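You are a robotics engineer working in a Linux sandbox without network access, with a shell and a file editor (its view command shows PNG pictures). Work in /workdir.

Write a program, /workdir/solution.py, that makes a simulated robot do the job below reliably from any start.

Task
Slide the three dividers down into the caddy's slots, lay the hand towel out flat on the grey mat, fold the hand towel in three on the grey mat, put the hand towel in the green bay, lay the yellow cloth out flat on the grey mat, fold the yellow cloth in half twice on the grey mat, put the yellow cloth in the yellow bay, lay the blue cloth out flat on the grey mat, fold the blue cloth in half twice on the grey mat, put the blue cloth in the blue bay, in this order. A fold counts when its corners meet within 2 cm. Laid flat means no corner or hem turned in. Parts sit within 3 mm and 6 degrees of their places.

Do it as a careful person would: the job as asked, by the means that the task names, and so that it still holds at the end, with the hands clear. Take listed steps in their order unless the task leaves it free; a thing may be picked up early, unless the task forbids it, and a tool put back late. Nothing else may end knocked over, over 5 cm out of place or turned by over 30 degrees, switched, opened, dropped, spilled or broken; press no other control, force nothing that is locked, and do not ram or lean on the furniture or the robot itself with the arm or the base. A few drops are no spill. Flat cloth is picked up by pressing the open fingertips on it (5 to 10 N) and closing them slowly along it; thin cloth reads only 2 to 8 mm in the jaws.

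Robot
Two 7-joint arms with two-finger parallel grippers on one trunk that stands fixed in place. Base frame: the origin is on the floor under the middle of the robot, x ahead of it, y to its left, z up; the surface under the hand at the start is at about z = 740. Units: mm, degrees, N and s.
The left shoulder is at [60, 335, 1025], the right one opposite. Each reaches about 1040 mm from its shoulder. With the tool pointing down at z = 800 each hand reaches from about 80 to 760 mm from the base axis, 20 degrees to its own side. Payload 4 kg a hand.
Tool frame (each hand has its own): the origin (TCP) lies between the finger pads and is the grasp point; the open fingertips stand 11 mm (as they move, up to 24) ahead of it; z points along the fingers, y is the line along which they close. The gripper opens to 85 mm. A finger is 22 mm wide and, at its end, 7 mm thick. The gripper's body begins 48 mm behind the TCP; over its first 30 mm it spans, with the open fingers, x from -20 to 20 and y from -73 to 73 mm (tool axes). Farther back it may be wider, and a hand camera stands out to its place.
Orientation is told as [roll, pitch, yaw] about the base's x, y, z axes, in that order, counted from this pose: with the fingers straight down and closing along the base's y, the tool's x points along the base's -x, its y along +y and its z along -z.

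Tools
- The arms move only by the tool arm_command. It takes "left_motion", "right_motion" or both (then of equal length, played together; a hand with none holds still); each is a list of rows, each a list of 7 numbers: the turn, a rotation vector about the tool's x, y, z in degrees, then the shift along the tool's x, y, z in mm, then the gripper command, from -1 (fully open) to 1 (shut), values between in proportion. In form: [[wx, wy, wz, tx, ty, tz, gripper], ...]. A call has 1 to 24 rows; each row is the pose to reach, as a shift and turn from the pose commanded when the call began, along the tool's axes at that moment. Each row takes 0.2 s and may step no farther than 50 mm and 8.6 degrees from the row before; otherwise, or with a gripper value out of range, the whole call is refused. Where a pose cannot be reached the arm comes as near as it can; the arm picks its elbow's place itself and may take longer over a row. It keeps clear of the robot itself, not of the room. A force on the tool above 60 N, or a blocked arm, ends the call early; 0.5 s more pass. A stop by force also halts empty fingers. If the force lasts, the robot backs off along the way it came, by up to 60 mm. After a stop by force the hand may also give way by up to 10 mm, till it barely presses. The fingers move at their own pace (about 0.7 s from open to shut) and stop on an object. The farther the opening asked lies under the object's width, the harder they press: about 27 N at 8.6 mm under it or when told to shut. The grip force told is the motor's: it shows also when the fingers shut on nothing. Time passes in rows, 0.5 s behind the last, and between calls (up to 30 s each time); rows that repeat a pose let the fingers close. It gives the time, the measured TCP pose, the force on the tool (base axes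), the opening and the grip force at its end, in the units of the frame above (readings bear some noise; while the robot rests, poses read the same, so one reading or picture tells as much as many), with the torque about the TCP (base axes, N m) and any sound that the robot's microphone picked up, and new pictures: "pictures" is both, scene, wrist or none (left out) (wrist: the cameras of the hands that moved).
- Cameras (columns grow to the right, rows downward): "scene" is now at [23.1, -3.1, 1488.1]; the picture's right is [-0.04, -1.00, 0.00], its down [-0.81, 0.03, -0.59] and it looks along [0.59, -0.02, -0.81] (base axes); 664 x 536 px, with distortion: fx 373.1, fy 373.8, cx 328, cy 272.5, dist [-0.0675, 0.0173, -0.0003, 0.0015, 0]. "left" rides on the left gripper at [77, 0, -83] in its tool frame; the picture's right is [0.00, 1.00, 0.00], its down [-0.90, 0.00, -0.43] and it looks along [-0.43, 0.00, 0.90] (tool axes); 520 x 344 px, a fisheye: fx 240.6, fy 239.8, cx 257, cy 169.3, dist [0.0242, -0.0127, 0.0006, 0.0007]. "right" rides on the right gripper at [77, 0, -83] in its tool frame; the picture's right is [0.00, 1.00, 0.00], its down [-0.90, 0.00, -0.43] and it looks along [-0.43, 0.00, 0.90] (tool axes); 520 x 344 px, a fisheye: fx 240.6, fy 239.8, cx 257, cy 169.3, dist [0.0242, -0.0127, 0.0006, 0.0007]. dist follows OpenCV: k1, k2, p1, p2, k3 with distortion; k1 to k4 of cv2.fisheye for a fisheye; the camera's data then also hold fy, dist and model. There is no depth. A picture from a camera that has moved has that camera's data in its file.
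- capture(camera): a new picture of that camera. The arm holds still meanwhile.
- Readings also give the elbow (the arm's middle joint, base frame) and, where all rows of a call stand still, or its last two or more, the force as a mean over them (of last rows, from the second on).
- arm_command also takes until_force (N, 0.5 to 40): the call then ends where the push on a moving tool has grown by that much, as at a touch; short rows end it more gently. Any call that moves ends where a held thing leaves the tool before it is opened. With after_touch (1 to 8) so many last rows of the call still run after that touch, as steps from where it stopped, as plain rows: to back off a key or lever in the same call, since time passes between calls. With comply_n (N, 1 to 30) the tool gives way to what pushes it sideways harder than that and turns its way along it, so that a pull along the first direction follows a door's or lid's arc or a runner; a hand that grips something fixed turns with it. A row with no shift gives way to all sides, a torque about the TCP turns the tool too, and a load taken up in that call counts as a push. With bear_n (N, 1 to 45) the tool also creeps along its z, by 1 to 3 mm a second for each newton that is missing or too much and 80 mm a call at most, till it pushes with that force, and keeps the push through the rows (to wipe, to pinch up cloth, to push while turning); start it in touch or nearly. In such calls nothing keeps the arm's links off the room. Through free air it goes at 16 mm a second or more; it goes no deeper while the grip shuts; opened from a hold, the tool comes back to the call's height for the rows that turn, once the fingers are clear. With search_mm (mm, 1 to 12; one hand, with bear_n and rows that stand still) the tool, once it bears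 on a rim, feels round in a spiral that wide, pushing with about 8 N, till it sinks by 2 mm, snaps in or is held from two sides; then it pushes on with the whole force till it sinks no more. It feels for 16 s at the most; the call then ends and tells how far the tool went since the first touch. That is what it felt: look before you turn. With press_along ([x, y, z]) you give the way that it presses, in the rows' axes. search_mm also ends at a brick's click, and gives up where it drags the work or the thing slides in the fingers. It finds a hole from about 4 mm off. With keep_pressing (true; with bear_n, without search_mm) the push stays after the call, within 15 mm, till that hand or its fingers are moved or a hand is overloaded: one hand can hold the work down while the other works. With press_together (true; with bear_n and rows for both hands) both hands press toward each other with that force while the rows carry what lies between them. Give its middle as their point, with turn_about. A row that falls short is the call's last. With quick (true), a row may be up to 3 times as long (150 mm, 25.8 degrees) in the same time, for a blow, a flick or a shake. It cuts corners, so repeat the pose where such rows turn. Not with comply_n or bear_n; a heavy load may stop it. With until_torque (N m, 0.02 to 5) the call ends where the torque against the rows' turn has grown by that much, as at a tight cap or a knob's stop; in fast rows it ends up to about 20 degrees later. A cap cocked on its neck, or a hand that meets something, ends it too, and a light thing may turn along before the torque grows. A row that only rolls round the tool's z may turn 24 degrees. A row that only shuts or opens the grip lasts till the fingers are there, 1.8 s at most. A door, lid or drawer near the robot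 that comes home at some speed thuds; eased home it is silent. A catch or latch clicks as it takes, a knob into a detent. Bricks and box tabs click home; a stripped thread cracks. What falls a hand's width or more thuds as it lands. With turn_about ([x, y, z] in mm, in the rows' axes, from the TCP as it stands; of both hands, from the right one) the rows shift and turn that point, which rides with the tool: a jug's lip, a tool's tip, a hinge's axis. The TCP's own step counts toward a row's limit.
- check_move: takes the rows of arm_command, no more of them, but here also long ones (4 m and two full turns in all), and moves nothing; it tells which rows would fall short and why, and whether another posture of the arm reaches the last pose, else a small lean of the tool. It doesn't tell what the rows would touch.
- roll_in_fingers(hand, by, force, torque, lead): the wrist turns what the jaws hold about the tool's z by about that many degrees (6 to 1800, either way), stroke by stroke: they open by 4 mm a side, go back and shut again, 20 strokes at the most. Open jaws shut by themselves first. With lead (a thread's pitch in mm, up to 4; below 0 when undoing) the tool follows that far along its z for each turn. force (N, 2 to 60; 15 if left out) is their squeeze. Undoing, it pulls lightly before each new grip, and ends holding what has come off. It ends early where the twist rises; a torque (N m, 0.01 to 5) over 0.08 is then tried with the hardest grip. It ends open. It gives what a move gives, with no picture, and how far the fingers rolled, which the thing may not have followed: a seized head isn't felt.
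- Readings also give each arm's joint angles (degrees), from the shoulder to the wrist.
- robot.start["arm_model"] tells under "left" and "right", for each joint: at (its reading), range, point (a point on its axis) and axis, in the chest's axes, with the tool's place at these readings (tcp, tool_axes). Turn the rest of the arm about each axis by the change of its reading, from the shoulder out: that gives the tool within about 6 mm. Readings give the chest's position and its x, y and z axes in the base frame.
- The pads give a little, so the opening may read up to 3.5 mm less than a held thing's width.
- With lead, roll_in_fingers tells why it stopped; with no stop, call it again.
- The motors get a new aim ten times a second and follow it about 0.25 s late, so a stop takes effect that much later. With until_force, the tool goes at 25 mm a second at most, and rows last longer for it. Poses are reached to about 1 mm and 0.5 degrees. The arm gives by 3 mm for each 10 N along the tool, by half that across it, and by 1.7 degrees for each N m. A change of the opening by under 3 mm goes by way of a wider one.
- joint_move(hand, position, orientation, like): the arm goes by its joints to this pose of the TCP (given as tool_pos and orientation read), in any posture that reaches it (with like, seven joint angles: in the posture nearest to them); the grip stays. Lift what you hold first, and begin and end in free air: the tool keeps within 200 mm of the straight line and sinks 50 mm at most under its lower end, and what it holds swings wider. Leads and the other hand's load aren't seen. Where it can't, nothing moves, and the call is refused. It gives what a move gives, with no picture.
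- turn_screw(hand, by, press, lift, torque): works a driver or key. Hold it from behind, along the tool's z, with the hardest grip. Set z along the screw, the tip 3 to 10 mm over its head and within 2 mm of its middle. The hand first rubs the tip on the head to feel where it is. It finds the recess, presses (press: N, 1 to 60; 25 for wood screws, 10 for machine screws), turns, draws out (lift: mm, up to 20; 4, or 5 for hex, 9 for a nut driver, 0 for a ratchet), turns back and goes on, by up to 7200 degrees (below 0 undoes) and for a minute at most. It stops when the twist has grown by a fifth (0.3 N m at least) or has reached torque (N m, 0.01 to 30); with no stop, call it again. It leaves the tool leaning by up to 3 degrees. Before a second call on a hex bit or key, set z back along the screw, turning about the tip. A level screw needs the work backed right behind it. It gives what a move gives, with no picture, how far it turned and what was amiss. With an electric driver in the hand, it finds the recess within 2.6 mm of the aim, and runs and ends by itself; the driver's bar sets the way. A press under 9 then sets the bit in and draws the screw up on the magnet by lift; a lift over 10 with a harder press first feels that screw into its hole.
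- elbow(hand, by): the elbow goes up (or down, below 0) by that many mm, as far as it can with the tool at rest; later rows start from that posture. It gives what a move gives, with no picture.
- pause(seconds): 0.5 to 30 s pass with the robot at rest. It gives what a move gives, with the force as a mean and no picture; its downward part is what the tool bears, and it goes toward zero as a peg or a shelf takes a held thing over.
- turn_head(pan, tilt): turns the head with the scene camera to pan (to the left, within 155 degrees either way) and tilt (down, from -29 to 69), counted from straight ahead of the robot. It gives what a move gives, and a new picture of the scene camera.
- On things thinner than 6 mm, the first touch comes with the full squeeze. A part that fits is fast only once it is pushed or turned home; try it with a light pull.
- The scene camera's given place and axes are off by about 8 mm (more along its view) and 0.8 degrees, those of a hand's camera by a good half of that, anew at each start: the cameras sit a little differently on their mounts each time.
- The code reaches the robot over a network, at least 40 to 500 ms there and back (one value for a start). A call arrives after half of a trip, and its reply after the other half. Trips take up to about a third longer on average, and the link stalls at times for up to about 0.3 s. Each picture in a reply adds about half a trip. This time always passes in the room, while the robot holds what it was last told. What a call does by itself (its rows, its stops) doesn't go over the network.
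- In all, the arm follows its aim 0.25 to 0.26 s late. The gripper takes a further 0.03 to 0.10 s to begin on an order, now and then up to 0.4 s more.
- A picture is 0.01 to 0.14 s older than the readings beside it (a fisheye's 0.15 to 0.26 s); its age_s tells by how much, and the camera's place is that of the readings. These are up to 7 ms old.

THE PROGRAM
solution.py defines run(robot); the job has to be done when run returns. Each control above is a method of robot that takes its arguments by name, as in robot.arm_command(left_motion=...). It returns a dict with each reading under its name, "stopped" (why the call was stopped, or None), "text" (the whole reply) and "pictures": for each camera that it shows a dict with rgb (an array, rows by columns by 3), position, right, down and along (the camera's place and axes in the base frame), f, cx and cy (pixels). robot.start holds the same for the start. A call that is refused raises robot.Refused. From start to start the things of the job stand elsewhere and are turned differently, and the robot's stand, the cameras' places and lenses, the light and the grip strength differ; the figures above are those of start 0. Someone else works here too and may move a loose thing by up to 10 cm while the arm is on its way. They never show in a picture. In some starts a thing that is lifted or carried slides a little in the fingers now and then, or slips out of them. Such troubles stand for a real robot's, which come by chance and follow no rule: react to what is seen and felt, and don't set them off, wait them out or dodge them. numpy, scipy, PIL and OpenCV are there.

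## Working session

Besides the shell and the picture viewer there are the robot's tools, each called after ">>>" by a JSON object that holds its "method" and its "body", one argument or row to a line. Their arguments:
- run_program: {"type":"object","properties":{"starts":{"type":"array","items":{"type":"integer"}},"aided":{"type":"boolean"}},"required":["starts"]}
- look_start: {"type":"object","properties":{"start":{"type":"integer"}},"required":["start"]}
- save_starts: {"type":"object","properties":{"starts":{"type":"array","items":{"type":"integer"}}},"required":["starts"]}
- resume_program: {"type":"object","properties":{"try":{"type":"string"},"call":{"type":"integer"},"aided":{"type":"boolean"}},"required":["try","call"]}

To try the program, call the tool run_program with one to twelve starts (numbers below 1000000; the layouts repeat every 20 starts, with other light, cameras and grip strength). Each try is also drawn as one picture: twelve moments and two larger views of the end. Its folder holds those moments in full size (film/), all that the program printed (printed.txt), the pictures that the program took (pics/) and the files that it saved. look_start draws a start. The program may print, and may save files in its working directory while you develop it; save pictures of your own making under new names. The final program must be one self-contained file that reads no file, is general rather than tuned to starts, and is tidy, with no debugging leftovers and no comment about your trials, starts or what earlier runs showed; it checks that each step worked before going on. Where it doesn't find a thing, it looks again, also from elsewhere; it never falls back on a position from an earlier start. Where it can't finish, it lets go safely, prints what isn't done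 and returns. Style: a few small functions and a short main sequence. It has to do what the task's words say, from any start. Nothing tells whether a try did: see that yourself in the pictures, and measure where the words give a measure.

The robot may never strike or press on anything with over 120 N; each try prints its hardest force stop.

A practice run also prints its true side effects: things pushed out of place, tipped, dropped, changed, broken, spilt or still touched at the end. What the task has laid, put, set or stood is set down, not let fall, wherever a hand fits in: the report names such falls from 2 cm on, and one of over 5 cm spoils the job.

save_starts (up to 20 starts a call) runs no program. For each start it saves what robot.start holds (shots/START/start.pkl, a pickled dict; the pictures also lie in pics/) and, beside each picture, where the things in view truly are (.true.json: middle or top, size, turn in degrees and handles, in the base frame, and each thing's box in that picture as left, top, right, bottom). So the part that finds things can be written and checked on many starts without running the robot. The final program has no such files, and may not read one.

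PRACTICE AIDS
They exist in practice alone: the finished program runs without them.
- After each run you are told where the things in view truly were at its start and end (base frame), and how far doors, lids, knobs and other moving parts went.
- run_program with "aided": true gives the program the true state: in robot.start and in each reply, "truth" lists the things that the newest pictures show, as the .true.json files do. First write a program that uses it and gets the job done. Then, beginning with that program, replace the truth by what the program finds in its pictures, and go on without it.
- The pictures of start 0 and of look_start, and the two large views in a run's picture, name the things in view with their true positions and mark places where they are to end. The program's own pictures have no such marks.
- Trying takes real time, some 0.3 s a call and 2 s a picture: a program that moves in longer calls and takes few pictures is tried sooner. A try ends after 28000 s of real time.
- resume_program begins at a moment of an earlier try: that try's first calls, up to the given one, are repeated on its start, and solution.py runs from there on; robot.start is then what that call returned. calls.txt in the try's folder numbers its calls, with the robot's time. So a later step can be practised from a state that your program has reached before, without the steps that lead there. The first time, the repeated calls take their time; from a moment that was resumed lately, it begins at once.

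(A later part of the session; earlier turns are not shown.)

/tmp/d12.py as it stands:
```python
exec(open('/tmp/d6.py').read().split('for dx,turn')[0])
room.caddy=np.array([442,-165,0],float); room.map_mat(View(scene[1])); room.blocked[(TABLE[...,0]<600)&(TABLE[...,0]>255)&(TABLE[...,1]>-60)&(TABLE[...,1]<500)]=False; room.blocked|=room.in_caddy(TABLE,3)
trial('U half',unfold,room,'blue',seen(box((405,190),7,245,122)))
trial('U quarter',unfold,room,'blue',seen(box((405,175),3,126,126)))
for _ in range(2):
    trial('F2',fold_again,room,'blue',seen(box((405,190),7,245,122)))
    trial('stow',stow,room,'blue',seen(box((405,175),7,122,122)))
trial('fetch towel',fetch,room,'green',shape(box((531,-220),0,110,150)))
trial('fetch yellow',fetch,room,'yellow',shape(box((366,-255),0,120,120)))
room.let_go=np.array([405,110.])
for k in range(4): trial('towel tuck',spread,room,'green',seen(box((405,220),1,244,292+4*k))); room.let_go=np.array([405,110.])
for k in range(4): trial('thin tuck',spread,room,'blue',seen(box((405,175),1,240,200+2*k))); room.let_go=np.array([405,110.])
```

```bash
cd /workdir && python3 tools/dry.py /tmp/d12.py 2>&1 | grep -v "DRY limit" | head -22
```

```text
     pinch [('l', [509.0, 219.0, 0.0, -173.0], -28), ('r', [296.0, 194.0, 0.0, 7.0], 106)]
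     end   [('l', [513.0, 126.0, 778.0, -29.0, -0.0, -180.0], -53), ('r', [297.0, 126.0, 778.0, 30.0, 0.0, 0.0], 115)]
U half (array([260.,  82.]), array([550., 372.])) overlap -12 robot s 27 cpu 0.6
   route -7 33 34 conn conn [[385.0, 219.0, 827.0, 0.0, -11.0, -87.0], [390.0, 121.0, 827.0, 0.0, -11.0, -267.0]] drift [[-3.0, -10.0, 1.0], [-27.0, 26.0, -1.0]] end -7
     pinch [('l', [385.0, 219.0, -11.0, -87.0], -68), ('r', [390.0, 121.0, -11.0, 93.0], -114)]
     end   [('l', [511.0, 255.0, 774.0, -45.0, -4.0, -90.0], -85), ('r', [506.0, 158.0, 776.0, 30.0, -22.0, 90.0], -111)]
U quarter (array([260.,  65.]), array([550., 355.])) overlap -7 robot s 27 cpu 0.8
   route -7 33 34 conn conn [[400.0, 233.0, 823.0, 0.0, -12.0, -83.0], [411.0, 139.0, 823.0, 0.0, -12.0, -263.0]] drift [[-4.0, -31.0, -1.0], [-86.0, 86.0, -30.0]] end -7
     pinch [('l', [400.0, 233.0, -12.0, -83.0], -59), ('r', [411.0, 139.0, -12.0, 97.0], -114)]
     end   [('l', [437.0, 211.0, 777.0, -29.0, -14.0, -83.0], -76), ('r', [448.0, 118.0, 777.0, 29.0, -14.0, 97.0], -109)]
F2 (array([337.,  92.]), array([473., 228.])) overlap -7 robot s 29 cpu 0.8
   route -7 0 34 conn conn [[447.0, 252.0, 875.0, -29.0, -14.0, -83.0], [470.0, 111.0, 870.0, 28.0, -13.0, 104.0]] drift [[0.0, -51.0, -4.0], [1.0, -0.0, 6.0]] end -229
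     pinch [('r', [436.0, 178.0, 0.0, -83.0], 43)]
     end   [('r', [413.0, -75.0, 783.0, -28.0, 0.0, -90.0], 55)]
stow None overlap -99 robot s 39 cpu 0.3
   route -7 33 34 conn conn [[400.0, 233.0, 820.0, 0.0, -12.0, 277.0], [411.0, 139.0, 820.0, 0.0, -12.0, -263.0]] drift [[-6.0, -129.0, -25.0], [-20.0, 20.0, 1.0]] end -7
     pinch [('l', [400.0, 233.0, -12.0, -83.0], -68), ('r', [411.0, 139.0, -12.0, 97.0], -112)]
     end   [('l', [432.0, 211.0, 777.0, -29.0, -14.0, -83.0], -80), ('r', [443.0, 117.0, 777.0, 29.0, -14.0, 97.0], -107)]
F2 (array([337.,  92.]), array([473., 228.])) overlap -7 robot s 29 cpu 1.1
   route -7 0 34 conn conn [[443.0, 251.0, 875.0, -29.0, -14.0, -83.0], [465.0, 110.0, 870.0, 28.0, -13.0, 104.0]] drift [[-1.0, -25.0, -0.0], [-1.0, 3.0, 5.0]] end -229
     pinch [('r', [439.0, 179.0, 0.0, -83.0], 43)]
     end   [('r', [416.0, -75.0, 783.0, -28.0, 0.0, -90.0], 55)]
```

>>> {"method": "run_program", "body": {
  "starts": [605,606,607,608,609,610,611,612,613,614,615,616]
}}

```text
start 605: the program ran to its end; ended at 1294 s after 424 calls; force stops 0; side effects: none; picture: runs/024_start605/film.png
truly, at the start (base frame, mm): divider middle [627.0, 351.0, 759.0], turned -90.0 degrees; divider middle [665.0, 351.0, 759.0], turned -90.0 degrees; divider middle [703.0, 351.0, 759.0], turned -90.0 degrees; hand towel middle [724.0, 56.0, 756.0]; grey mat top [660.0, -40.0, 740.0], turned 90.0 degrees; green bay top [532.0, -165.0, 744.0], turned -90.0 degrees; yellow cloth middle [753.0, -295.0, 760.0]; yellow bay top [366.0, -255.0, 744.0], turned -90.0 degrees; blue cloth middle [697.0, -147.0, 759.0]; blue bay top [366.0, -75.0, 744.0], turned -90.0 degrees; cloth caddy middle [442.0, -165.0, 757.0], turned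 -90.0 degrees; orange t-shirt middle [396.0, -517.0, 766.0]; shirt basket middle [520.0, -525.0, 765.0], turned -90.0 degrees; orange t-shirt middle [635.0, -509.0, 770.0]; control knob middle [541.0, 687.0, 752.0], turned -90.0 degrees; control knob middle [541.0, 743.0, 752.0], turned -90.0 degrees
truly, at the end (base frame, mm): divider middle [627.0, 351.0, 759.0], turned -90.0 degrees; divider middle [665.0, 351.0, 759.0], turned -90.0 degrees; divider middle [703.0, 351.0, 759.0], turned -90.0 degrees; hand towel middle [724.0, 56.0, 756.0]; grey mat top [660.0, -40.0, 740.0], turned 90.0 degrees; green bay top [532.0, -165.0, 744.0], turned -90.0 degrees; yellow cloth middle [405.0, 153.0, 755.0]; yellow bay top [366.0, -255.0, 744.0], turned -90.0 degrees; blue cloth middle [697.0, -147.0, 759.0]; blue bay top [366.0, -75.0, 744.0], turned -90.0 degrees; cloth caddy middle [442.0, -165.0, 757.0], turned -90.0 degrees; divider holder middle [665.0, 351.0, 748.0], turned -90.0 degrees

start 606: the program ran to its end; ended at 1147 s after 388 calls; force stops 0; side effects: none; picture: runs/024_start606/film.png
truly, at the start (base frame, mm): divider middle [630.0, 369.0, 759.0], turned -97.0 degrees; divider middle [668.0, 364.0, 759.0], turned -97.0 degrees; divider middle [706.0, 360.0, 759.0], turned -97.0 degrees; hand towel middle [724.0, 56.0, 756.0]; grey mat top [660.0, -40.0, 740.0], turned 90.0 degrees; green bay top [532.0, -165.0, 744.0], turned -90.0 degrees; yellow cloth middle [753.0, -295.0, 760.0]; yellow bay top [366.0, -255.0, 744.0], turned -90.0 degrees; blue cloth middle [697.0, -147.0, 759.0]; blue bay top [366.0, -75.0, 744.0], turned -90.0 degrees; cloth caddy middle [442.0, -165.0, 757.0], turned -90.0 degrees; orange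 t-shirt middle [635.0, -509.0, 770.0]; shirt basket middle [520.0, -525.0, 765.0], turned -90.0 degrees; orange t-shirt middle [396.0, -517.0, 766.0]; divider holder middle [668.0, 364.0, 748.0], turned -97.0 degrees
truly, at the end (base frame, mm): divider middle [630.0, 369.0, 759.0], turned -97.0 degrees; divider middle [668.0, 364.0, 759.0], turned -97.0 degrees; divider middle [706.0, 360.0, 759.0], turned -97.0 degrees; hand towel middle [724.0, 56.0, 756.0]; grey mat top [660.0, -40.0, 740.0], turned 90.0 degrees; yellow cloth middle [753.0, -295.0, 760.0]; yellow bay top [366.0, -255.0, 744.0], turned -90.0 degrees; blue cloth middle [401.0, 177.0, 747.0]; blue bay top [366.0, -75.0, 744.0], turned -90.0 degrees; divider holder middle [668.0, 364.0, 748.0], turned -97.0 degrees; cloth caddy middle [442.0, -165.0, 757.0], turned -90.0 degrees

start 607: the program ran to its end; ended at 1244 s after 453 calls; force stops 0; side effects: none; picture: runs/024_start607/film.png
truly, at the start (base frame, mm): divider middle [628.0, 360.0, 759.0], turned -100.0 degrees; divider middle [665.0, 354.0, 759.0], turned -100.0 degrees; divider middle [703.0, 347.0, 759.0], turned -100.0 degrees; hand towel middle [724.0, 56.0, 756.0]; grey mat top [660.0, -40.0, 740.0], turned 90.0 degrees; green bay top [532.0, -165.0, 744.0], turned -90.0 degrees; yellow cloth middle [753.0, -295.0, 760.0]; yellow bay top [366.0, -255.0, 744.0], turned -90.0 degrees; blue cloth middle [697.0, -147.0, 759.0]; blue bay top [366.0, -75.0, 744.0], turned -90.0 degrees; divider holder middle [665.0, 354.0, 748.0], turned -100.0 degrees; cloth caddy middle [442.0, -165.0, 757.0], turned -90.0 degrees; orange t-shirt middle [396.0, -517.0, 766.0]; shirt basket middle [520.0, -525.0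, 765.0], turned -90.0 degrees; orange t-shirt middle [635.0, -509.0, 770.0]
truly, at the end (base frame, mm): divider middle [628.0, 360.0, 759.0], turned -100.0 degrees; divider middle [665.0, 354.0, 759.0], turned -100.0 degrees; divider middle [703.0, 347.0, 759.0], turned -100.0 degrees; hand towel middle [724.0, 56.0, 756.0]; grey mat top [660.0, -40.0, 740.0], turned 90.0 degrees; green bay top [532.0, -165.0, 744.0], turned -90.0 degrees; yellow cloth middle [420.0, 245.0, 742.0]; yellow bay top [366.0, -255.0, 744.0], turned -90.0 degrees; blue cloth middle [697.0, -147.0, 759.0]; blue bay top [366.0, -75.0, 744.0], turned -90.0 degrees; divider holder middle [665.0, 354.0, 748.0], turned -100.0 degrees; cloth caddy middle [442.0, -165.0, 757.0], turned -90.0 degrees

start 608: the program ran to its end; ended at 1208 s after 407 calls; force stops 0; side effects: none; picture: runs/024_start608/film.png
truly, at the start (base frame, mm): divider middle [637.0, 307.0, 759.0], turned -78.0 degrees; divider middle [674.0, 315.0, 759.0], turned -78.0 degrees; divider middle [711.0, 323.0, 759.0], turned -78.0 degrees; hand towel middle [724.0, 56.0, 756.0]; grey mat top [660.0, -40.0, 740.0], turned 90.0 degrees; green bay top [531.0, -165.0, 744.0], turned -90.0 degrees; yellow cloth middle [752.0, -295.0, 760.0]; yellow bay top [366.0, -255.0, 744.0], turned -90.0 degrees; blue cloth middle [697.0, -147.0, 759.0]; blue bay top [366.0, -75.0, 744.0], turned -90.0 degrees; control knob middle [541.0, 687.0, 752.0], turned -90.0 degrees; control knob middle [541.0, 743.0, 752.0], turned -90.0 degrees; cloth caddy middle [442.0, -165.0, 757.0], turned -90.0 degrees; fuse middle [595.0, 678.0, 753.0], turned -90.0 degrees; relay middle [607.0, 743.0, 761.0],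 turned -75.0 degrees; fuse middle [637.0, 678.0, 753.0], turned -90.0 degrees
truly, at the end (base frame, mm): divider middle [637.0, 307.0, 759.0], turned -78.0 degrees; divider middle [674.0, 315.0, 759.0], turned -78.0 degrees; divider middle [711.0, 323.0, 759.0], turned -78.0 degrees; hand towel middle [724.0, 56.0, 756.0]; grey mat top [660.0, -40.0, 740.0], turned 90.0 degrees; green bay top [531.0, -165.0, 744.0], turned -90.0 degrees; yellow cloth middle [752.0, -295.0, 760.0]; yellow bay top [366.0, -255.0, 744.0], turned -90.0 degrees; blue cloth middle [404.0, 214.0, 742.0]; blue bay top [366.0, -75.0, 744.0], turned -90.0 degrees; divider holder middle [674.0, 315.0, 748.0], turned -78.0 degrees; cloth caddy middle [442.0, -165.0, 757.0], turned -90.0 degrees

start 609: the program ran to its end; ended at 1150 s after 343 calls; force stops 0; side effects: none; picture: runs/024_start609/film.png
truly, at the start (base frame, mm): divider middle [640.0, 382.0, 759.0], turned -96.0 degrees; divider middle [677.0, 378.0, 759.0], turned -96.0 degrees; divider middle [715.0, 374.0, 759.0], turned -96.0 degrees; hand towel middle [724.0, 56.0, 756.0]; grey mat top [660.0, -40.0, 740.0], turned 90.0 degrees; green bay top [532.0, -165.0, 744.0], turned -90.0 degrees; yellow cloth middle [753.0, -295.0, 760.0]; yellow bay top [366.0, -255.0, 744.0], turned -90.0 degrees; blue cloth middle [697.0, -147.0, 759.0]; blue bay top [366.0, -75.0, 744.0], turned -90.0 degrees; cloth caddy middle [442.0, -165.0, 757.0], turned -90.0 degrees; divider holder middle [677.0, 378.0, 748.0], turned -96.0 degrees; orange t-shirt middle [396.0, -517.0, 766.0]; orange t-shirt middle [635.0, -509.0, 770.0]; shirt basket middle [520.0, -525.0, 765.0], turned -90.0 degrees
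truly, at the end (base frame, mm): divider middle [640.0, 382.0, 759.0], turned -96.0 degrees; divider middle [677.0, 378.0, 759.0], turned -96.0 degrees; divider middle [715.0, 374.0, 759.0], turned -96.0 degrees; hand towel middle [724.0, 56.0, 756.0]; grey mat top [660.0, -40.0, 740.0], turned 90.0 degrees; green bay top [532.0, -165.0, 744.0], turned -90.0 degrees; yellow cloth middle [416.0, 298.0, 752.0]; yellow bay top [366.0, -255.0, 744.0], turned -90.0 degrees; blue cloth middle [698.0, -147.0, 759.0]; blue bay top [366.0, -75.0, 744.0], turned -90.0 degrees; cloth caddy middle [442.0, -165.0, 757.0], turned -90.0 degrees; divider holder middle [677.0, 378.0, 748.0], turned -96.0 degrees; control knob middle [541.0, 687.0, 752.0], turned -90.0 degrees; fuse middle [595.0, 678.0, 753.0], turned -90.0 degrees; orange t-shirt middle [396.0, -517.0, 766.0]; fuse middle [637.0, 678.0, 753.0], turned -90.0 degrees

start 610: the program ran to its end; ended at 1217 s after 340 calls; force stops 0; side effects: cloth blue is still touched; picture: runs/024_start610/film.png
truly, at the start (base frame, mm): divider middle [627.0, 350.0, 759.0], turned -95.0 degrees; divider middle [665.0, 347.0, 759.0], turned -95.0 degrees; divider middle [703.0, 344.0, 759.0], turned -95.0 degrees; hand towel middle [724.0, 56.0, 756.0]; grey mat top [660.0, -40.0, 740.0], turned 90.0 degrees; green bay top [531.0, -165.0, 744.0], turned -90.0 degrees; yellow cloth middle [752.0, -295.0, 760.0]; yellow bay top [366.0, -255.0, 744.0], turned -90.0 degrees; blue cloth middle [697.0, -147.0, 759.0]; blue bay top [366.0, -75.0, 744.0], turned -90.0 degrees; control knob middle [541.0, 687.0, 752.0], turned -90.0 degrees; control knob middle [541.0, 743.0, 752.0], turned -90.0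 degrees; cloth caddy middle [442.0, -165.0, 757.0], turned -90.0 degrees; fuse middle [595.0, 678.0, 753.0], turned -90.0 degrees; relay middle [607.0, 743.0, 761.0], turned -75.0 degrees; fuse middle [637.0, 678.0, 753.0], turned -90.0 degrees
truly, at the end (base frame, mm): divider middle [627.0, 350.0, 759.0], turned -95.0 degrees; divider middle [665.0, 347.0, 759.0], turned -95.0 degrees; divider middle [703.0, 344.0, 759.0], turned -95.0 degrees; hand towel middle [724.0, 56.0, 756.0]; grey mat top [660.0, -40.0, 740.0], turned 90.0 degrees; green bay top [531.0, -165.0, 744.0], turned -90.0 degrees; yellow bay top [366.0, -255.0, 744.0], turned -90.0 degrees; blue cloth middle [422.0, 184.0, 745.0]; blue bay top [366.0, -75.0, 744.0], turned -90.0 degrees; divider holder middle [665.0, 347.0, 748.0], turned -95.0 degrees; cloth caddy middle [442.0, -165.0, 757.0], turned -90.0 degrees

start 611: the program ran to its end; ended at 1244 s after 380 calls; force stops 0; side effects: none; picture: runs/024_start611/film.png
truly, at the start (base frame, mm): divider middle [639.0, 326.0, 759.0], turned -103.0 degrees; divider middle [676.0, 317.0, 759.0], turned -103.0 degrees; divider middle [713.0, 309.0, 759.0], turned -103.0 degrees; hand towel middle [724.0, 56.0, 756.0]; grey mat top [660.0, -40.0, 740.0], turned 90.0 degrees; green bay top [532.0, -165.0, 744.0], turned -90.0 degrees; yellow cloth middle [753.0, -295.0, 760.0]; yellow bay top [366.0, -255.0, 744.0], turned -90.0 degrees; blue cloth middle [697.0, -147.0, 759.0]; blue bay top [366.0, -75.0, 744.0], turned -90.0 degrees; cloth caddy middle [442.0, -165.0, 757.0], turned -90.0 degrees; divider holder middle [676.0, 317.0, 748.0], turned -103.0 degrees
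truly, at the end (base frame, mm): divider middle [639.0, 326.0, 759.0], turned -103.0 degrees; divider middle [676.0, 317.0, 759.0], turned -103.0 degrees; divider middle [713.0, 309.0, 759.0], turned -103.0 degrees; hand towel middle [724.0, 56.0, 756.0]; grey mat top [660.0, -40.0, 740.0], turned 90.0 degrees; green bay top [532.0, -165.0, 744.0], turned -90.0 degrees; yellow cloth middle [372.0, 206.0, 744.0]; yellow bay top [366.0, -255.0, 744.0], turned -90.0 degrees; blue cloth middle [697.0, -147.0, 759.0]; blue bay top [366.0, -75.0, 744.0], turned -90.0 degrees; divider holder middle [676.0, 317.0, 748.0], turned -103.0 degrees; cloth caddy middle [442.0, -165.0, 757.0], turned -90.0 degrees

start 612: the program ran to its end; ended at 1146 s after 371 calls; force stops 0; side effects: none; picture: runs/024_start612/film.png
truly, at the start (base frame, mm): divider middle [628.0, 381.0, 759.0], turned -77.0 degrees; divider middle [666.0, 390.0, 759.0], turned -77.0 degrees; divider middle [703.0, 398.0, 759.0], turned -77.0 degrees; hand towel middle [724.0, 56.0, 756.0]; grey mat top [660.0, -40.0, 740.0], turned 90.0 degrees; green bay top [532.0, -165.0, 744.0], turned -90.0 degrees; yellow cloth middle [753.0, -295.0, 760.0]; yellow bay top [366.0, -255.0, 744.0], turned -90.0 degrees; blue cloth middle [697.0, -147.0, 759.0]; blue bay top [366.0, -75.0, 744.0], turned -90.0 degrees; cloth caddy middle [442.0, -165.0, 757.0], turned -90.0 degrees; orange t-shirt middle [396.0, -517.0, 766.0]; shirt basket middle [520.0, -525.0, 765.0], turned -90.0 degrees; orange t-shirt middle [635.0, -509.0, 770.0]; divider holder middle [666.0, 390.0, 748.0], turned -77.0 degrees
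truly, at the end (base frame, mm): divider middle [628.0, 381.0, 759.0], turned -77.0 degrees; divider middle [666.0, 390.0, 759.0], turned -77.0 degrees; divider middle [703.0, 398.0, 759.0], turned -77.0 degrees; hand towel middle [724.0, 56.0, 756.0]; grey mat top [660.0, -40.0, 740.0], turned 90.0 degrees; green bay top [532.0, -165.0, 744.0], turned -90.0 degrees; yellow cloth middle [753.0, -295.0, 760.0]; yellow bay top [366.0, -255.0, 744.0], turned -90.0 degrees; blue cloth middle [395.0, 180.0, 748.0]; blue bay top [366.0, -75.0, 744.0], turned -90.0 degrees; cloth caddy middle [442.0, -165.0, 757.0], turned -90.0 degrees; divider holder middle [666.0, 390.0, 748.0], turned -77.0 degrees

start 613: the program ran to its end; ended at 1294 s after 430 calls; force stops 0; side effects: none; picture: runs/024_start613/film.png
truly, at the start (base frame, mm): divider middle [635.0, 330.0, 759.0], turned -85.0 degrees; divider middle [673.0, 334.0, 759.0], turned -85.0 degrees; divider middle [711.0, 337.0, 759.0], turned -85.0 degrees; hand towel middle [724.0, 56.0, 756.0]; grey mat top [660.0, -40.0, 740.0], turned 90.0 degrees; green bay top [532.0, -165.0, 744.0], turned -90.0 degrees; yellow cloth middle [753.0, -295.0, 760.0]; yellow bay top [366.0, -255.0, 744.0], turned -90.0 degrees; blue cloth middle [697.0, -147.0, 759.0]; blue bay top [366.0, -75.0, 744.0], turned -90.0 degrees; cloth caddy middle [442.0, -165.0, 757.0], turned -90.0 degrees; divider holder middle [673.0, 334.0, 748.0], turned -85.0 degrees; orange t-shirt middle [396.0, -517.0, 766.0]; shirt basket middle [520.0, -525.0, 765.0], turned -90.0 degrees; orange t-shirt middle [635.0, -509.0, 770.0]
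truly, at the end (base frame, mm): divider middle [635.0, 330.0, 759.0], turned -85.0 degrees; divider middle [673.0, 334.0, 759.0], turned -85.0 degrees; divider middle [711.0, 337.0, 759.0], turned -85.0 degrees; hand towel middle [724.0, 56.0, 756.0]; grey mat top [660.0, -40.0, 740.0], turned 90.0 degrees; green bay top [532.0, -165.0, 744.0], turned -90.0 degrees; yellow cloth middle [385.0, 235.0, 743.0]; yellow bay top [366.0, -255.0, 744.0], turned -90.0 degrees; blue cloth middle [697.0, -147.0, 759.0]; blue bay top [366.0, -75.0, 744.0], turned -90.0 degrees; divider holder middle [673.0, 334.0, 748.0], turned -85.0 degrees; cloth caddy middle [442.0, -165.0, 757.0], turned -90.0 degrees

start 614: the program ran to its end; ended at 1247 s after 400 calls; force stops 0; side effects: none; picture: runs/024_start614/film.png
truly, at the start (base frame, mm): divider middle [630.0, 387.0, 759.0], turned -104.0 degrees; divider middle [667.0, 378.0, 759.0], turned -104.0 degrees; divider middle [704.0, 369.0, 759.0], turned -104.0 degrees; hand towel middle [724.0, 56.0, 756.0]; grey mat top [660.0, -40.0, 740.0], turned 90.0 degrees; green bay top [532.0, -165.0, 744.0], turned -90.0 degrees; yellow cloth middle [753.0, -295.0, 760.0]; yellow bay top [366.0, -255.0, 744.0], turned -90.0 degrees; blue cloth middle [697.0, -147.0, 759.0]; blue bay top [366.0, -75.0, 744.0], turned -90.0 degrees; cloth caddy middle [442.0, -165.0, 757.0], turned -90.0 degrees; divider holder middle [667.0, 378.0, 748.0], turned -104.0 degrees; orange t-shirt middle [396.0, -517.0, 766.0]; shirt basket middle [520.0, -525.0, 765.0], turned -90.0 degrees; orange t-shirt middle [635.0, -509.0, 770.0]
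truly, at the end (base frame, mm): divider middle [630.0, 387.0, 759.0], turned -104.0 degrees; divider middle [667.0, 378.0, 759.0], turned -104.0 degrees; divider middle [704.0, 369.0, 759.0], turned -104.0 degrees; hand towel middle [724.0, 56.0, 756.0]; grey mat top [660.0, -40.0, 740.0], turned 90.0 degrees; yellow cloth middle [753.0, -295.0, 760.0]; yellow bay top [366.0, -255.0, 744.0], turned -90.0 degrees; blue cloth middle [417.0, 182.0, 749.0]; blue bay top [366.0, -75.0, 744.0], turned -90.0 degrees; divider holder middle [667.0, 378.0, 748.0], turned -104.0 degrees; cloth caddy middle [442.0, -165.0, 757.0], turned -90.0 degrees

start 615: the program ran to its end; ended at 1244 s after 479 calls; force stops 0; side effects: none; picture: runs/024_start615/film.png
truly, at the start (base frame, mm): divider middle [636.0, 349.0, 759.0], turned -64.0 degrees; divider middle [670.0, 366.0, 759.0], turned -64.0 degrees; divider middle [704.0, 383.0, 759.0], turned -64.0 degrees; hand towel middle [724.0, 56.0, 756.0]; grey mat top [660.0, -40.0, 740.0], turned 90.0 degrees; green bay top [532.0, -165.0, 744.0], turned -90.0 degrees; yellow cloth middle [753.0, -295.0, 760.0]; yellow bay top [366.0, -255.0, 744.0], turned -90.0 degrees; blue cloth middle [697.0, -147.0, 759.0]; blue bay top [366.0, -75.0, 744.0], turned -90.0 degrees; cloth caddy middle [442.0, -165.0, 757.0], turned -90.0 degrees; divider holder middle [670.0, 366.0, 748.0], turned -64.0 degrees; orange t-shirt middle [635.0, -509.0, 770.0]; shirt basket middle [520.0, -525.0, 765.0], turned -90.0 degrees; orange t-shirt middle [396.0, -517.0, 766.0]
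truly, at the end (base frame, mm): divider middle [636.0, 349.0, 759.0], turned -64.0 degrees; divider middle [670.0, 366.0, 759.0], turned -64.0 degrees; divider middle [704.0, 383.0, 759.0], turned -64.0 degrees; hand towel middle [724.0, 56.0, 756.0]; grey mat top [660.0, -40.0, 740.0], turned 90.0 degrees; green bay top [532.0, -165.0, 744.0], turned -90.0 degrees; yellow cloth middle [404.0, 168.0, 758.0]; yellow bay top [366.0, -255.0, 744.0], turned -90.0 degrees; blue cloth middle [697.0, -147.0, 759.0]; blue bay top [366.0, -75.0, 744.0], turned -90.0 degrees; cloth caddy middle [442.0, -165.0, 757.0], turned -90.0 degrees; divider holder middle [670.0, 366.0, 748.0], turned -64.0 degrees

start 616: the program ran to its end; ended at 1164 s after 364 calls; force stops 0; side effects: none; picture: runs/024_start616/film.png
truly, at the start (base frame, mm): divider middle [635.0, 394.0, 759.0], turned -101.0 degrees; divider middle [673.0, 387.0, 759.0], turned -101.0 degrees; divider middle [710.0, 380.0, 759.0], turned -101.0 degrees; hand towel middle [724.0, 56.0, 756.0]; grey mat top [660.0, -40.0, 740.0], turned 90.0 degrees; green bay top [532.0, -165.0, 744.0], turned -90.0 degrees; yellow cloth middle [753.0, -295.0, 760.0]; yellow bay top [366.0, -255.0, 744.0], turned -90.0 degrees; blue cloth middle [697.0, -147.0, 759.0]; blue bay top [366.0, -75.0, 744.0], turned -90.0 degrees; cloth caddy middle [442.0, -165.0, 757.0], turned -90.0 degrees; divider holder middle [673.0, 387.0, 748.0], turned -101.0 degrees; orange t-shirt middle [396.0, -517.0, 766.0]; shirt basket middle [520.0, -525.0, 765.0], turned -90.0 degrees; orange t-shirt middle [635.0, -509.0, 770.0]
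truly, at the end (base frame, mm): divider middle [635.0, 394.0, 759.0], turned -101.0 degrees; divider middle [673.0, 387.0, 759.0], turned -101.0 degrees; divider middle [710.0, 380.0, 759.0], turned -101.0 degrees; hand towel middle [724.0, 56.0, 756.0]; grey mat top [660.0, -40.0, 740.0], turned 90.0 degrees; green bay top [532.0, -165.0, 744.0], turned -90.0 degrees; yellow cloth middle [753.0, -295.0, 760.0]; yellow bay top [366.0, -255.0, 744.0], turned -90.0 degrees; blue cloth middle [383.0, 182.0, 746.0]; blue bay top [366.0, -75.0, 744.0], turned -90.0 degrees; cloth caddy middle [442.0, -165.0, 757.0], turned -90.0 degrees; divider holder middle [673.0, 387.0, 748.0], turned -101.0 degrees
```

```bash
cd /workdir && python3 tools/seq.py 024 2>&1 | cut -c1-1500; cat tools/seq.py; cat /tmp/h8.py; cat /tmp/h6.py
```

```text
605 
   yellow@28 24.27.33:53:86:95/15<s>95/13<A>99/7<F1>51[123 247 122 249/5]<F2b>!something_hard 45[120 223 122 218/6]:25:47:47:82:75:!cloth_is_not_i 65:85:82:!cloth_is_not_i 69:79:99/5<F1>50[121 244 121 247/5]<F2a>!something_hard 39[118 183 123 204/11]:54:81:99/6<F1>50[121 244 122 244/4]<F2b>!something_hard 40[119 206 121 190/4]:29 :
606 
   blue@18 21.!arms_would_mee 26.!arms_would_mee 25<fetch>37:45:52:97/7<s>97/6<F1>50[122 244 122 244/4]<F2a>!something_hard 35[117 172 117 179/6]:31:37:44:44:40:91<A>98/10<F1>51[123 248 122 247/8]<F2b>!something_hard 40[118 193 118 203/8]:37:39.51:47:75:99/7<F1>50[123 246 122 243/6]<F2a>!something_hard 34[121 167 121 168/7] :
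607 
   yellow@19 24.28.45:57:84:!cloth_is_not_i 74:73:74:99/5<F1>51[123 248 122 242/2]<F2a>!something_hard 41[117 206 121 199/8]:56:46:!cloth_is_not_i 44:46:36.34.44.40:77:97/9<F1>51[123 246 123 245/4]<F2b>!something_hard 40[119 199 120 199/5]:32:46:53:58:33:!cloth_is_not_i 39:48 :
608 
   blue@26 21.!arms_would_mee 26.!arms_would_mee 25.!arms_would_mee 26<fetch>53:78:97/10<s>98/7<F1>50[118 241 123 249/5]<F2b>!something_hard 48[121 232 121 233/6]:46:66:78:64:96/15<s>96/6<F1>50[122 242 124 248/7]<F2a>!something_hard 40[118 201 119 196/5]:33:35:60:43:58:90<A>98/7<F1>50[120 244 123 247/3]<F2b>!something_hard 43[121 208 121 215/4]:50 :
609 
   yellow@19 24.37:52:82:100/5<F1>50[119 245 123 245/7]<F2b>!something_hard 39[118 187 118 209/11]:61:99/7<F1>50[122 245 121 243/4]<F2a>!something_hard 39[121 178 118 208/7]:46:54:69:97/10<F1>49[119 246 122 241/5]<F2b>!something_hard 41[118 210 115 212/14]:51:97/11<s>98/6<F1>50[120 243 124 245/5]<F2a>!something_hard 34[118 163 118 185/8]:33:33 .
610 
   blue@28 21.31:31:40:62:98/5<F1>51[124 248 122 245/4]<F2a>!something_hard 38[122 201 118 174/8]:51:98/4<F1>51[123 249 121 245/9]<F2b>!something_hard 37[119 195 119 178/6]:50:51:99/6<F1>50[120 244 122 247/14]<U>54:64:99/3<F1>51[122 247 122 247/8]<F2a>!something_hard 39[120 185 120 197/6]:60:98/6<F1>51[123 246 121 246/5]<F2b>!something_hard
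611 
   yellow@22 24.31.34:!something_hard 34:!something_hard 34.43:85:91<A>93<A>97/6<F1>50[122 244 123 245/6]<F2a>!something_hard 35[120 175 120 175/6]:50:53:98/11<s>98/8<F1>50[124 244 119 245/14]<F2b>!something_hard 38[120 185 121 194/11]:55:!cloth_is_not_i 67:75:98/11<F1>50[121 245 122 241/5]<F2a>!something_hard 34[122 164 120 166/8]:37:44 :
612 
   blue@19 21.27:34:36:43:56:99/4<F1>50[121 243 122 245/4]<F2b>!something_hard 42[121 203 120 205/6]:49:54:99/7<F1>50[122 244 121 244/5]<F2a>!something_hard 38[118 183 120 196/6]:35:48:51:92<A>81:97/7<F1>50[120 245 123 245/5]<F2b>!something_hard 45[121 230 122 213/14]:34:32 :
613 
   yellow@20 25.30:60:81:99/2<F1>50[120 243 123 248/8]<F2b>!something_hard 40[118 198 122 201/5]:36:49:56:97/6<F1>50[123 243 121 245/7]<F2a>!something_hard 39[119 195 120 192/9]:44:30:54:98/3<F1>50[124 244 121 242/4]<F2b>26[123 132 122 126/19]<U>22:20.34.37.43:54:96/5<A>92<A>!cloth_is_not_i 87<A>82 :
614 
   blue@20 21.39.38:45:97/7<F1>50[121 246 122 241/4]<F2a>!something_hard 38[120 185 119 192/8]:48:57:80:72:81:89<A>90<A>82:97/11<s>97/12<A>99/7<F1>50[122 246 123 245/5]<F2b>!something_hard 43[120 208 119 217/6]:32:29.50:52:96/10<F1>50[123 251 122 234/6]<F2a>!something_hard 38[120 189 121 186/7] :
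615 
   yellow@19 24.30:36:53:98/3<F1>50[122 243 121 246/4]<F2a>!something_hard 37[120 180 121 186/13]:32:49:55:99/6<F1>50[121 245 121 245/5]<F2b>!something_hard 43[123 202 121 213/13]:33.67.34:45:46.47.32:33.47:50:!cloth_is_not_i 48:!cloth_is_not_i 40.40.38.28:31.32.42:40 :
616 
   blue@21 21.32:51:74:98/6<F1>50[122 248 123 243/4]<F2b>!something_hard 40[120 191 121 203/10]:44:33:57:100/6<F1>50[123 247 122 243/5]<F2a>!something_hard 36[120 178 118 183/6]:48:57:98/6<F1>50[123 243 122 247/6]<F2b>!something_hard 35[120 159 120 194/13]:43.34:46:39:41 :
import sys,re,glob
run=sys.argv[1]; only=sys.argv[2:]
for d in sorted(glob.glob('/workdir/runs/%s_start*'%run)):
    if only and d.split('start')[-1] not in only: continue
    out=[]; col=None
    for l in open(d+'/log.txt'):
        t=re.match(r'\[(\d+) (\d+)s',l)
        if not t: continue
        if 'DIVIDERS' in l: out.append('DIV%s@%s'%('' if 'DONE' in l else 'FAIL',t[2]))
        m=re.search(r'SEEN (\w+) after (.*?) \[(.*?)\] misfit ([\d.]+) share ([\d.]+)',l)
        if m:
            if m[1]!=col: col=m[1]; out.append('\n   %s@%s'%(col,t[2]))
            sh=float(m[5]); s=[float(x) for x in m[3].split()]
            if m[2][:1]=='R': out.append('<%s>'%m[2][2:])
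            out.append('%d'%round(100*sh)+('/%.0f'%float(m[4]) if sh>0.93 else '')+('[%.0f %.0f %.0f %.0f/%.0f]'%(*s,float(m[4])) if m[2][:1] in ('F','S') else ''))
        m=re.search(r'PINCH (.*?) \{(.*)',l)
        if m: out.append(('.' if m[2].count(':')==1 else ':') if m[1]=='spread' else '<%s>'%m[1].replace('sp ',''))
        if 'Trying again' in l: out.append('!'+l.split('again: ')[1].strip().replace('the ','').replace(' ','_')[:14])
        if 'FLAT' in l: out.append('FLAT')
        if 'STOWED' in l: out.append(('NOT' if 'NOT' in l else '')+'STOWED@'+t[2])
    print(d.split('start')[-1],' '.join(out).replace(' . ','.').replace(' : ',':').replace(' <','<').replace('> ','>'))
import re,glob,numpy as np
rows=[]
for d in sorted(glob.glob('/workdir/runs/023_start*')):
    spy={int(l.split()[0]):l for l in open(d+'/spy.txt')}
    p=None; prev=None
    for l in open(d+'/log.txt'):
        m=re.match(r'\[(\d+) .*PINCH F2 (.*)',l)
        if m: p=(int(m[1]),eval(m[2]),prev)
        m=re.match(r'\[(\d+) \d+s r\d+\] SEEN (\w+) after (.*?) \[(.*?)\] misfit ([\d.]+)',l)
        if m:
            if m[3]=='F2' and p:
                def rd(n):
                    t=re.findall(r'\((\[.*?\]), (\[.*?\]), (\[.*?\]), ([\d.-]+), ([\d.-]+), \[',spy[n]); return [[eval(x) for x in a] for a in t]
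                a,b=rd(p[0]),rd(p[0]-1); c=[rd(k) for k in range(p[0]+1,p[0]+5) if k in spy and len(rd(k))==2 and rd(k)[0][3]<15]
                rows.append((float(m[5]),'%s:%s'%(d[-3:],m[1]),'yaw',[int(p[1][h][0][3]) for h in('left','right')],'shut',[x[3] for x in b],'lift',[x[3] for x in a],'end',[x[3] for x in c[-1]] if c else None,'F',[x[4] for x in a][:1],'fz',[x[2][2] for x in b],'pitch',[round(x[1][1]) for x in b],p[2]))
                p=None
            prev=[round(float(x)) for x in m[4].split()]
for r in sorted(rows): print(*r)
exec(open('/workdir/tools/lib.py').read()); exec(open('/workdir/src/main.py').read())
import re,sys
tiles=[]; nal=[]
for d in sorted(glob.glob('/workdir/runs/023_start*')):
    run=d.split('/')[-1]; room=room_of(run); L=open(d+'/log.txt').read().split('\n'); flag=False
    for l in L:
        if 'not all layers' in l: flag=True
        m=re.match(r'\[(\d+) \d+s r\d+\] SEEN (\w+) after (\S+).*at \[\s*(\S+)\s+(\S+)\s*\]',l)
        if m and (m[3]=='F2' or flag):
            n=int(m[1]); v=load(run,n); c=np.array([float(m[4]),float(m[5])]); pts=grid(c-130,c+130,1.0)
            o=trace(room,v,m[2],pts,6); ok=has_shape(o,stages(m[2])[-1])
            if not ok or flag:
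                print(run[-3:],n,flag,o.sides(),'mis %.1f seams %.3f lag %.0f'%(o.misfit(),o.seams(),o.lag()))
                im=np.ascontiguousarray(v.sample(v.rgb,at_height(grid(c-90,c+90,0.72),room.mat+6))[::-1,::-1,::-1])
                cv2.putText(im,'%s:%d%s'%(run[-3:],n,' NAL'*flag),(3,15),0,0.5,(0,0,255),1); cv2.line(im,(5,243),(33,243),(0,0,255),2)
                (nal if flag else tiles).append(im)
            flag=False
tiles+=nal; cols=7
tiles+=[tiles[0]*0]*(-len(tiles)%cols)
cv2.imwrite('/workdir/view/m.png',np.vstack([np.hstack(tiles[i:i+cols]) for i in range(0,len(tiles),cols)]))
```

```bash
cd /workdir && grep -n -B6 "something hard" runs/024_start612/log.txt | cut -c1-330 | head -40; grep -c . runs/024_start612/spy.txt; cat tools/spy.py; diff old/src_023/cloth.py src/cloth.py | head -120
```

```text
15-[85 215s r591] SEEN blue after spread [173.4 272.4 205.9 114.2] misfit 27.9 share 0.564 at [409. 224.] seams 0.075 lag 11 lacks [12, 15, 3, 18]
16-[92 231s r621] PINCH spread {'left': ([459.0, 296.0, 4.0, -157.0], 3.2), 'right': ([307.0, 216.0, -4.0, -360.0], 2.4)}
17-[101 252s r674] SEEN blue after spread [244.8 242.  243.7 240.1] misfit 3.6 share 0.989 at [399. 254.] seams 0.011 lag 6 lacks [1, 1, 4, 2]
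18-[109 273s r720] PINCH F1 {'left': ([505.0, 256.0, 0.0, -179.0], 2.6), 'right': ([294.0, 252.0, 0.0, 1.0], 3.2)}
19-[114 285s r756] SEEN blue after F1 [121.2 243.3 121.7 245.4] misfit 4.2 share 0.5 at [403. 203.] seams 0.011 lag 6 lacks [2, 1, 4, 1]
20-[120 376s r1085] PINCH F2b {'left': ([399.0, 241.0, 0.0, -84.0], 87.9), 'right': ([408.0, 157.0, 0.0, 96.0], 88.4)}
21:[120 376s r1085] Trying again: something hard lies between the fingers
--
28-[158 466s r1340] SEEN blue after spread [141.4 238.7 126.5 245.9] misfit 5.7 share 0.544 at [409. 198.] seams 0.025 lag 8 lacks [5, 1, 5, 3]
29-[165 482s r1369] PINCH spread {'left': ([512.0, 218.0, 4.0, 177.0], 2.7), 'right': ([308.0, 211.0, -4.0, -357.0], 2.4)}
30-[174 503s r1416] SEEN blue after spread [244.5 241.5 242.9 241.6] misfit 7.2 share 0.987 at [409. 246.] seams 0.010 lag 7 lacks [1, 2, 7, 5]
31-[181 525s r1455] PINCH F1 {'left': ([515.0, 244.0, 0.0, -181.0], 2.4), 'right': ([303.0, 249.0, 0.0, -1.0], 2.5)}
32-[186 536s r1479] SEEN blue after F1 [122.  244.5 120.7 244. ] misfit 5.3 share 0.498 at [403. 197.] seams 0.010 lag 5 lacks [0, 2, 5, 5]
33-[193 633s r1729] PINCH F2a {'left': ([398.0, 236.0, 0.0, -83.0], 88.1), 'right': ([408.0, 152.0, 0.0, 97.0], 4.8)}
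34:[193 633s r1729] Trying again: something hard lies between the fingers
--
50-[286 861s r2228] PINCH spread {'left': ([480.0, 328.0, 4.0, -176.0], 2.3), 'right': ([293.0, 293.0, -4.0, -351.0], 1.9)}
51-[286 861s r2228] CLASH -4 {'left': ([478.0, 331.0, 773.0, 4.0, 1.0, -176.0], [468.0, 283.0, 1061.0, 0.0, -0.0, -135.0]), 'right': ([296.0, 294.0, 770.0, -4.0, 6.0, 8.0], [342.0, 157.0, 1061.0, 1.0, -0.0, -326.0])}
52-[295 882s r2278] SEEN blue after spread [236.1 236.7 245.  245. ] misfit 7.3 share 0.97 at [378. 261.] seams 0.011 lag 6 lacks [4, 1, 6, 7]
53-[303 903s r2315] PINCH F1 {'left': ([482.0, 275.0, 0.0, -172.0], 2.2), 'right': ([273.0, 246.0, 0.0, 8.0], 2.3)}
54-[308 915s r2345] SEEN blue after F1 [120.4 245.1 123.  244.8] misfit 5.1 share 0.501 at [404. 197.] seams 0.011 lag 4 lacks [2, 1, 5, 4]
55-[315 1003s r2644] PINCH F2b {'left': ([398.0, 235.0, 0.0, -82.0], 88.0), 'right': ([410.0, 151.0, 0.0, 98.0], 87.9)}
56:[315 1003s r2644] Trying again: something hard lies between the fingers
342
import re,glob,ast
def spy(d):
    out={}
    for l in open(d+'/spy.txt'):
        m=[ast.literal_eval(x) for x in re.findall(r'\(\[.*?\]\)',l)]
        k=re.search(r'\{.*?\}',l)[0]
        out[int(l.split()[0])]=(k,m,l.strip().split('])')[-1].strip())
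    return out
def ops(run):
    for d in sorted(glob.glob('/workdir/runs/%s_start*'%run)):
        S=spy(d); L=open(d+'/log.txt').read().split('\n'); col=''; before=''
        for i,l in enumerate(L):
            m=re.search(r'SEEN (\w+)',l)
            if m: col=m[1]; before=l
            m=re.match(r'\[(\d+) .*PINCH (.*?) (\{.*)',l)
            if m:
                nxt=next((x for x in L[i+1:] if 'SEEN' in x or 'INBAY' in x),'')
                yield d[-3:],int(m[1]),col,m[2],ast.literal_eval(m[3]),S,before,nxt
107,108c107,109
<             cost += max(-SIDE[hand] * point[1] - 130, 0) / 4 * (len(order) == 1)
<         if all(strain(hand, aim) < 250 and 28 < wind(hand, aim) < 350 for hand, aim in aims.items()):
---
>             cost += max((-SIDE[hand] * point[1] - 130) / 4 if len(order) == 1 else -SIDE[hand] * point[1] - 285, 0)
>         crossed = len(aims) == 2 and abs(line_of(aims)[0] - 90) > 122
>         if not crossed and all(strain(hand, aim) < 250 and 28 < wind(hand, aim) < 350 for hand, aim in aims.items()):
226c227
<     run = min(hang + 45, 370)
---
>     run = min(hang + 45, 370 if hand == "left" else 325)
261c262
<     breadth = max(span + 2 * ASIDE, short)
---
>     depth, breadth = depth if way else min(depth, 270), max(span + 2 * ASIDE, short)
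285,290c286,288
< def edge_holds(room, colour, outline):
<     """For a nearly flat cloth: the ends of each edge, worth more if it is whole.
< 
<     The edge that was held last is best left to hang out, unless a hem is turned in: then the opposite one is.
<     """
<     figure, tucked = outline.figure(90), outline.area < 0.94 * SIZES[colour].prod() and outline.misfit() < 19
---
> def edge_holds(colour, outline):
>     """For a nearly flat cloth: the ends of each edge, worth more if it is whole."""
>     figure = outline.figure(90)
292,294c290,291
<         blunt = max(outline.lack(a), outline.lack(b))
<         to_hang = unit((a + b) / 2 - outline.middle) @ unit(room.let_go - outline.middle) * (-1 if tucked else 1) > 0.7
<         worth = 30 * np.exp(-np.clip(blunt, 3, 12) / 6 - np.abs(length(b - a) - SIZES[colour]).min() / 12 - (1.3 + tucked) * to_hang)
---
>         blunt, short = max(outline.lack(a), outline.lack(b)), np.abs(length(b - a) - SIZES[colour]).min()
>         worth = 30 * np.exp(-np.clip(blunt, 3, 12) / 6 - min(short, 30) / 12)
314c311
< def holds(room, colour, outline):
---
> def holds(colour, outline):
316,317c313
<     share, misfit, corners = outline.area / SIZES[colour].prod(), outline.misfit(), outline.corners()[:3]
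<     for corner, k in product(corners, (16, -16)):
---
>     for corner, k in product(outline.corners()[:3], (16, -16)):
319,326c315,316
<     if share > 0.86 and misfit < 30:
<         yield from edge_holds(room, colour, outline)
<     elif share < 0.56 and misfit < 15:          # folded: only its top layer is taken
<         for corner in corners:
<             outward = outline.edge(corner.at)[1]
<             yield corner.score + 0.2, [Pinch(corner.tip - 52 * heading(outward), outward, 50, 0)]
<     else:
<         yield from corner_holds(colour, outline)
---
>     nearly_flat = outline.area > 0.86 * SIZES[colour].prod() and outline.misfit() < 30
>     yield from (edge_holds if nearly_flat else corner_holds)(colour, outline)
330c320,323
<     """Lifts the cloth by the most promising one or two places and lays it out again. Tells where it lies."""
---
>     """Lifts the cloth by the most promising one or two places and lays it out again. Tells where it lies.
> 
>     The side that was held last is best left to hang out, the more so the longer the cloth has stayed as it was.
>     """
336c329,336
<     options = [(worth * room.chance.lognormal(0, 0.4 + 0.5 * room.setbacks), pinches) for worth, pinches in holds(room, colour, outline)]
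---
>     def favour(pinches):
>         again = unit(np.mean([hold.point for hold in pinches], 0) - outline.middle) @ unit(room.let_go - outline.middle)
>         weight = room.stalls + (share > 0.74) * (3 if colour == "green" else 1.3)
>         return room.chance.lognormal(-weight * max(again, -0.4), 0.4 + 0.5 * room.setbacks + 0.2 * room.stalls)
> 
>     share = outline.area / SIZES[colour].prod()
>     room.stalls, room.share = min(room.stalls + 1, 6) * (abs(share - room.share) < 0.05 and share < 0.94), share
>     options = [(worth * favour(pinches), pinches) for worth, pinches in holds(colour, outline)]
426a427,436
> 
> 
> def unfold(room, colour, outline):
>     """Lifts a badly folded cloth by the open edge of its top layer, and lays it out."""
>     def route(aims):
>         return laying_out(room, colour, aims, (*centre(aims), 120, 0, 0), ahead=twice)[0]
> 
>     twice = outline.sides().max() < 180
>     shift(room, crease(outline, 7 if twice else -83, 0.36, 54)[0], route, 190)
>     return box(room.let_go - 90 * heading(0 if twice else -90), 0, 290, 290)
```

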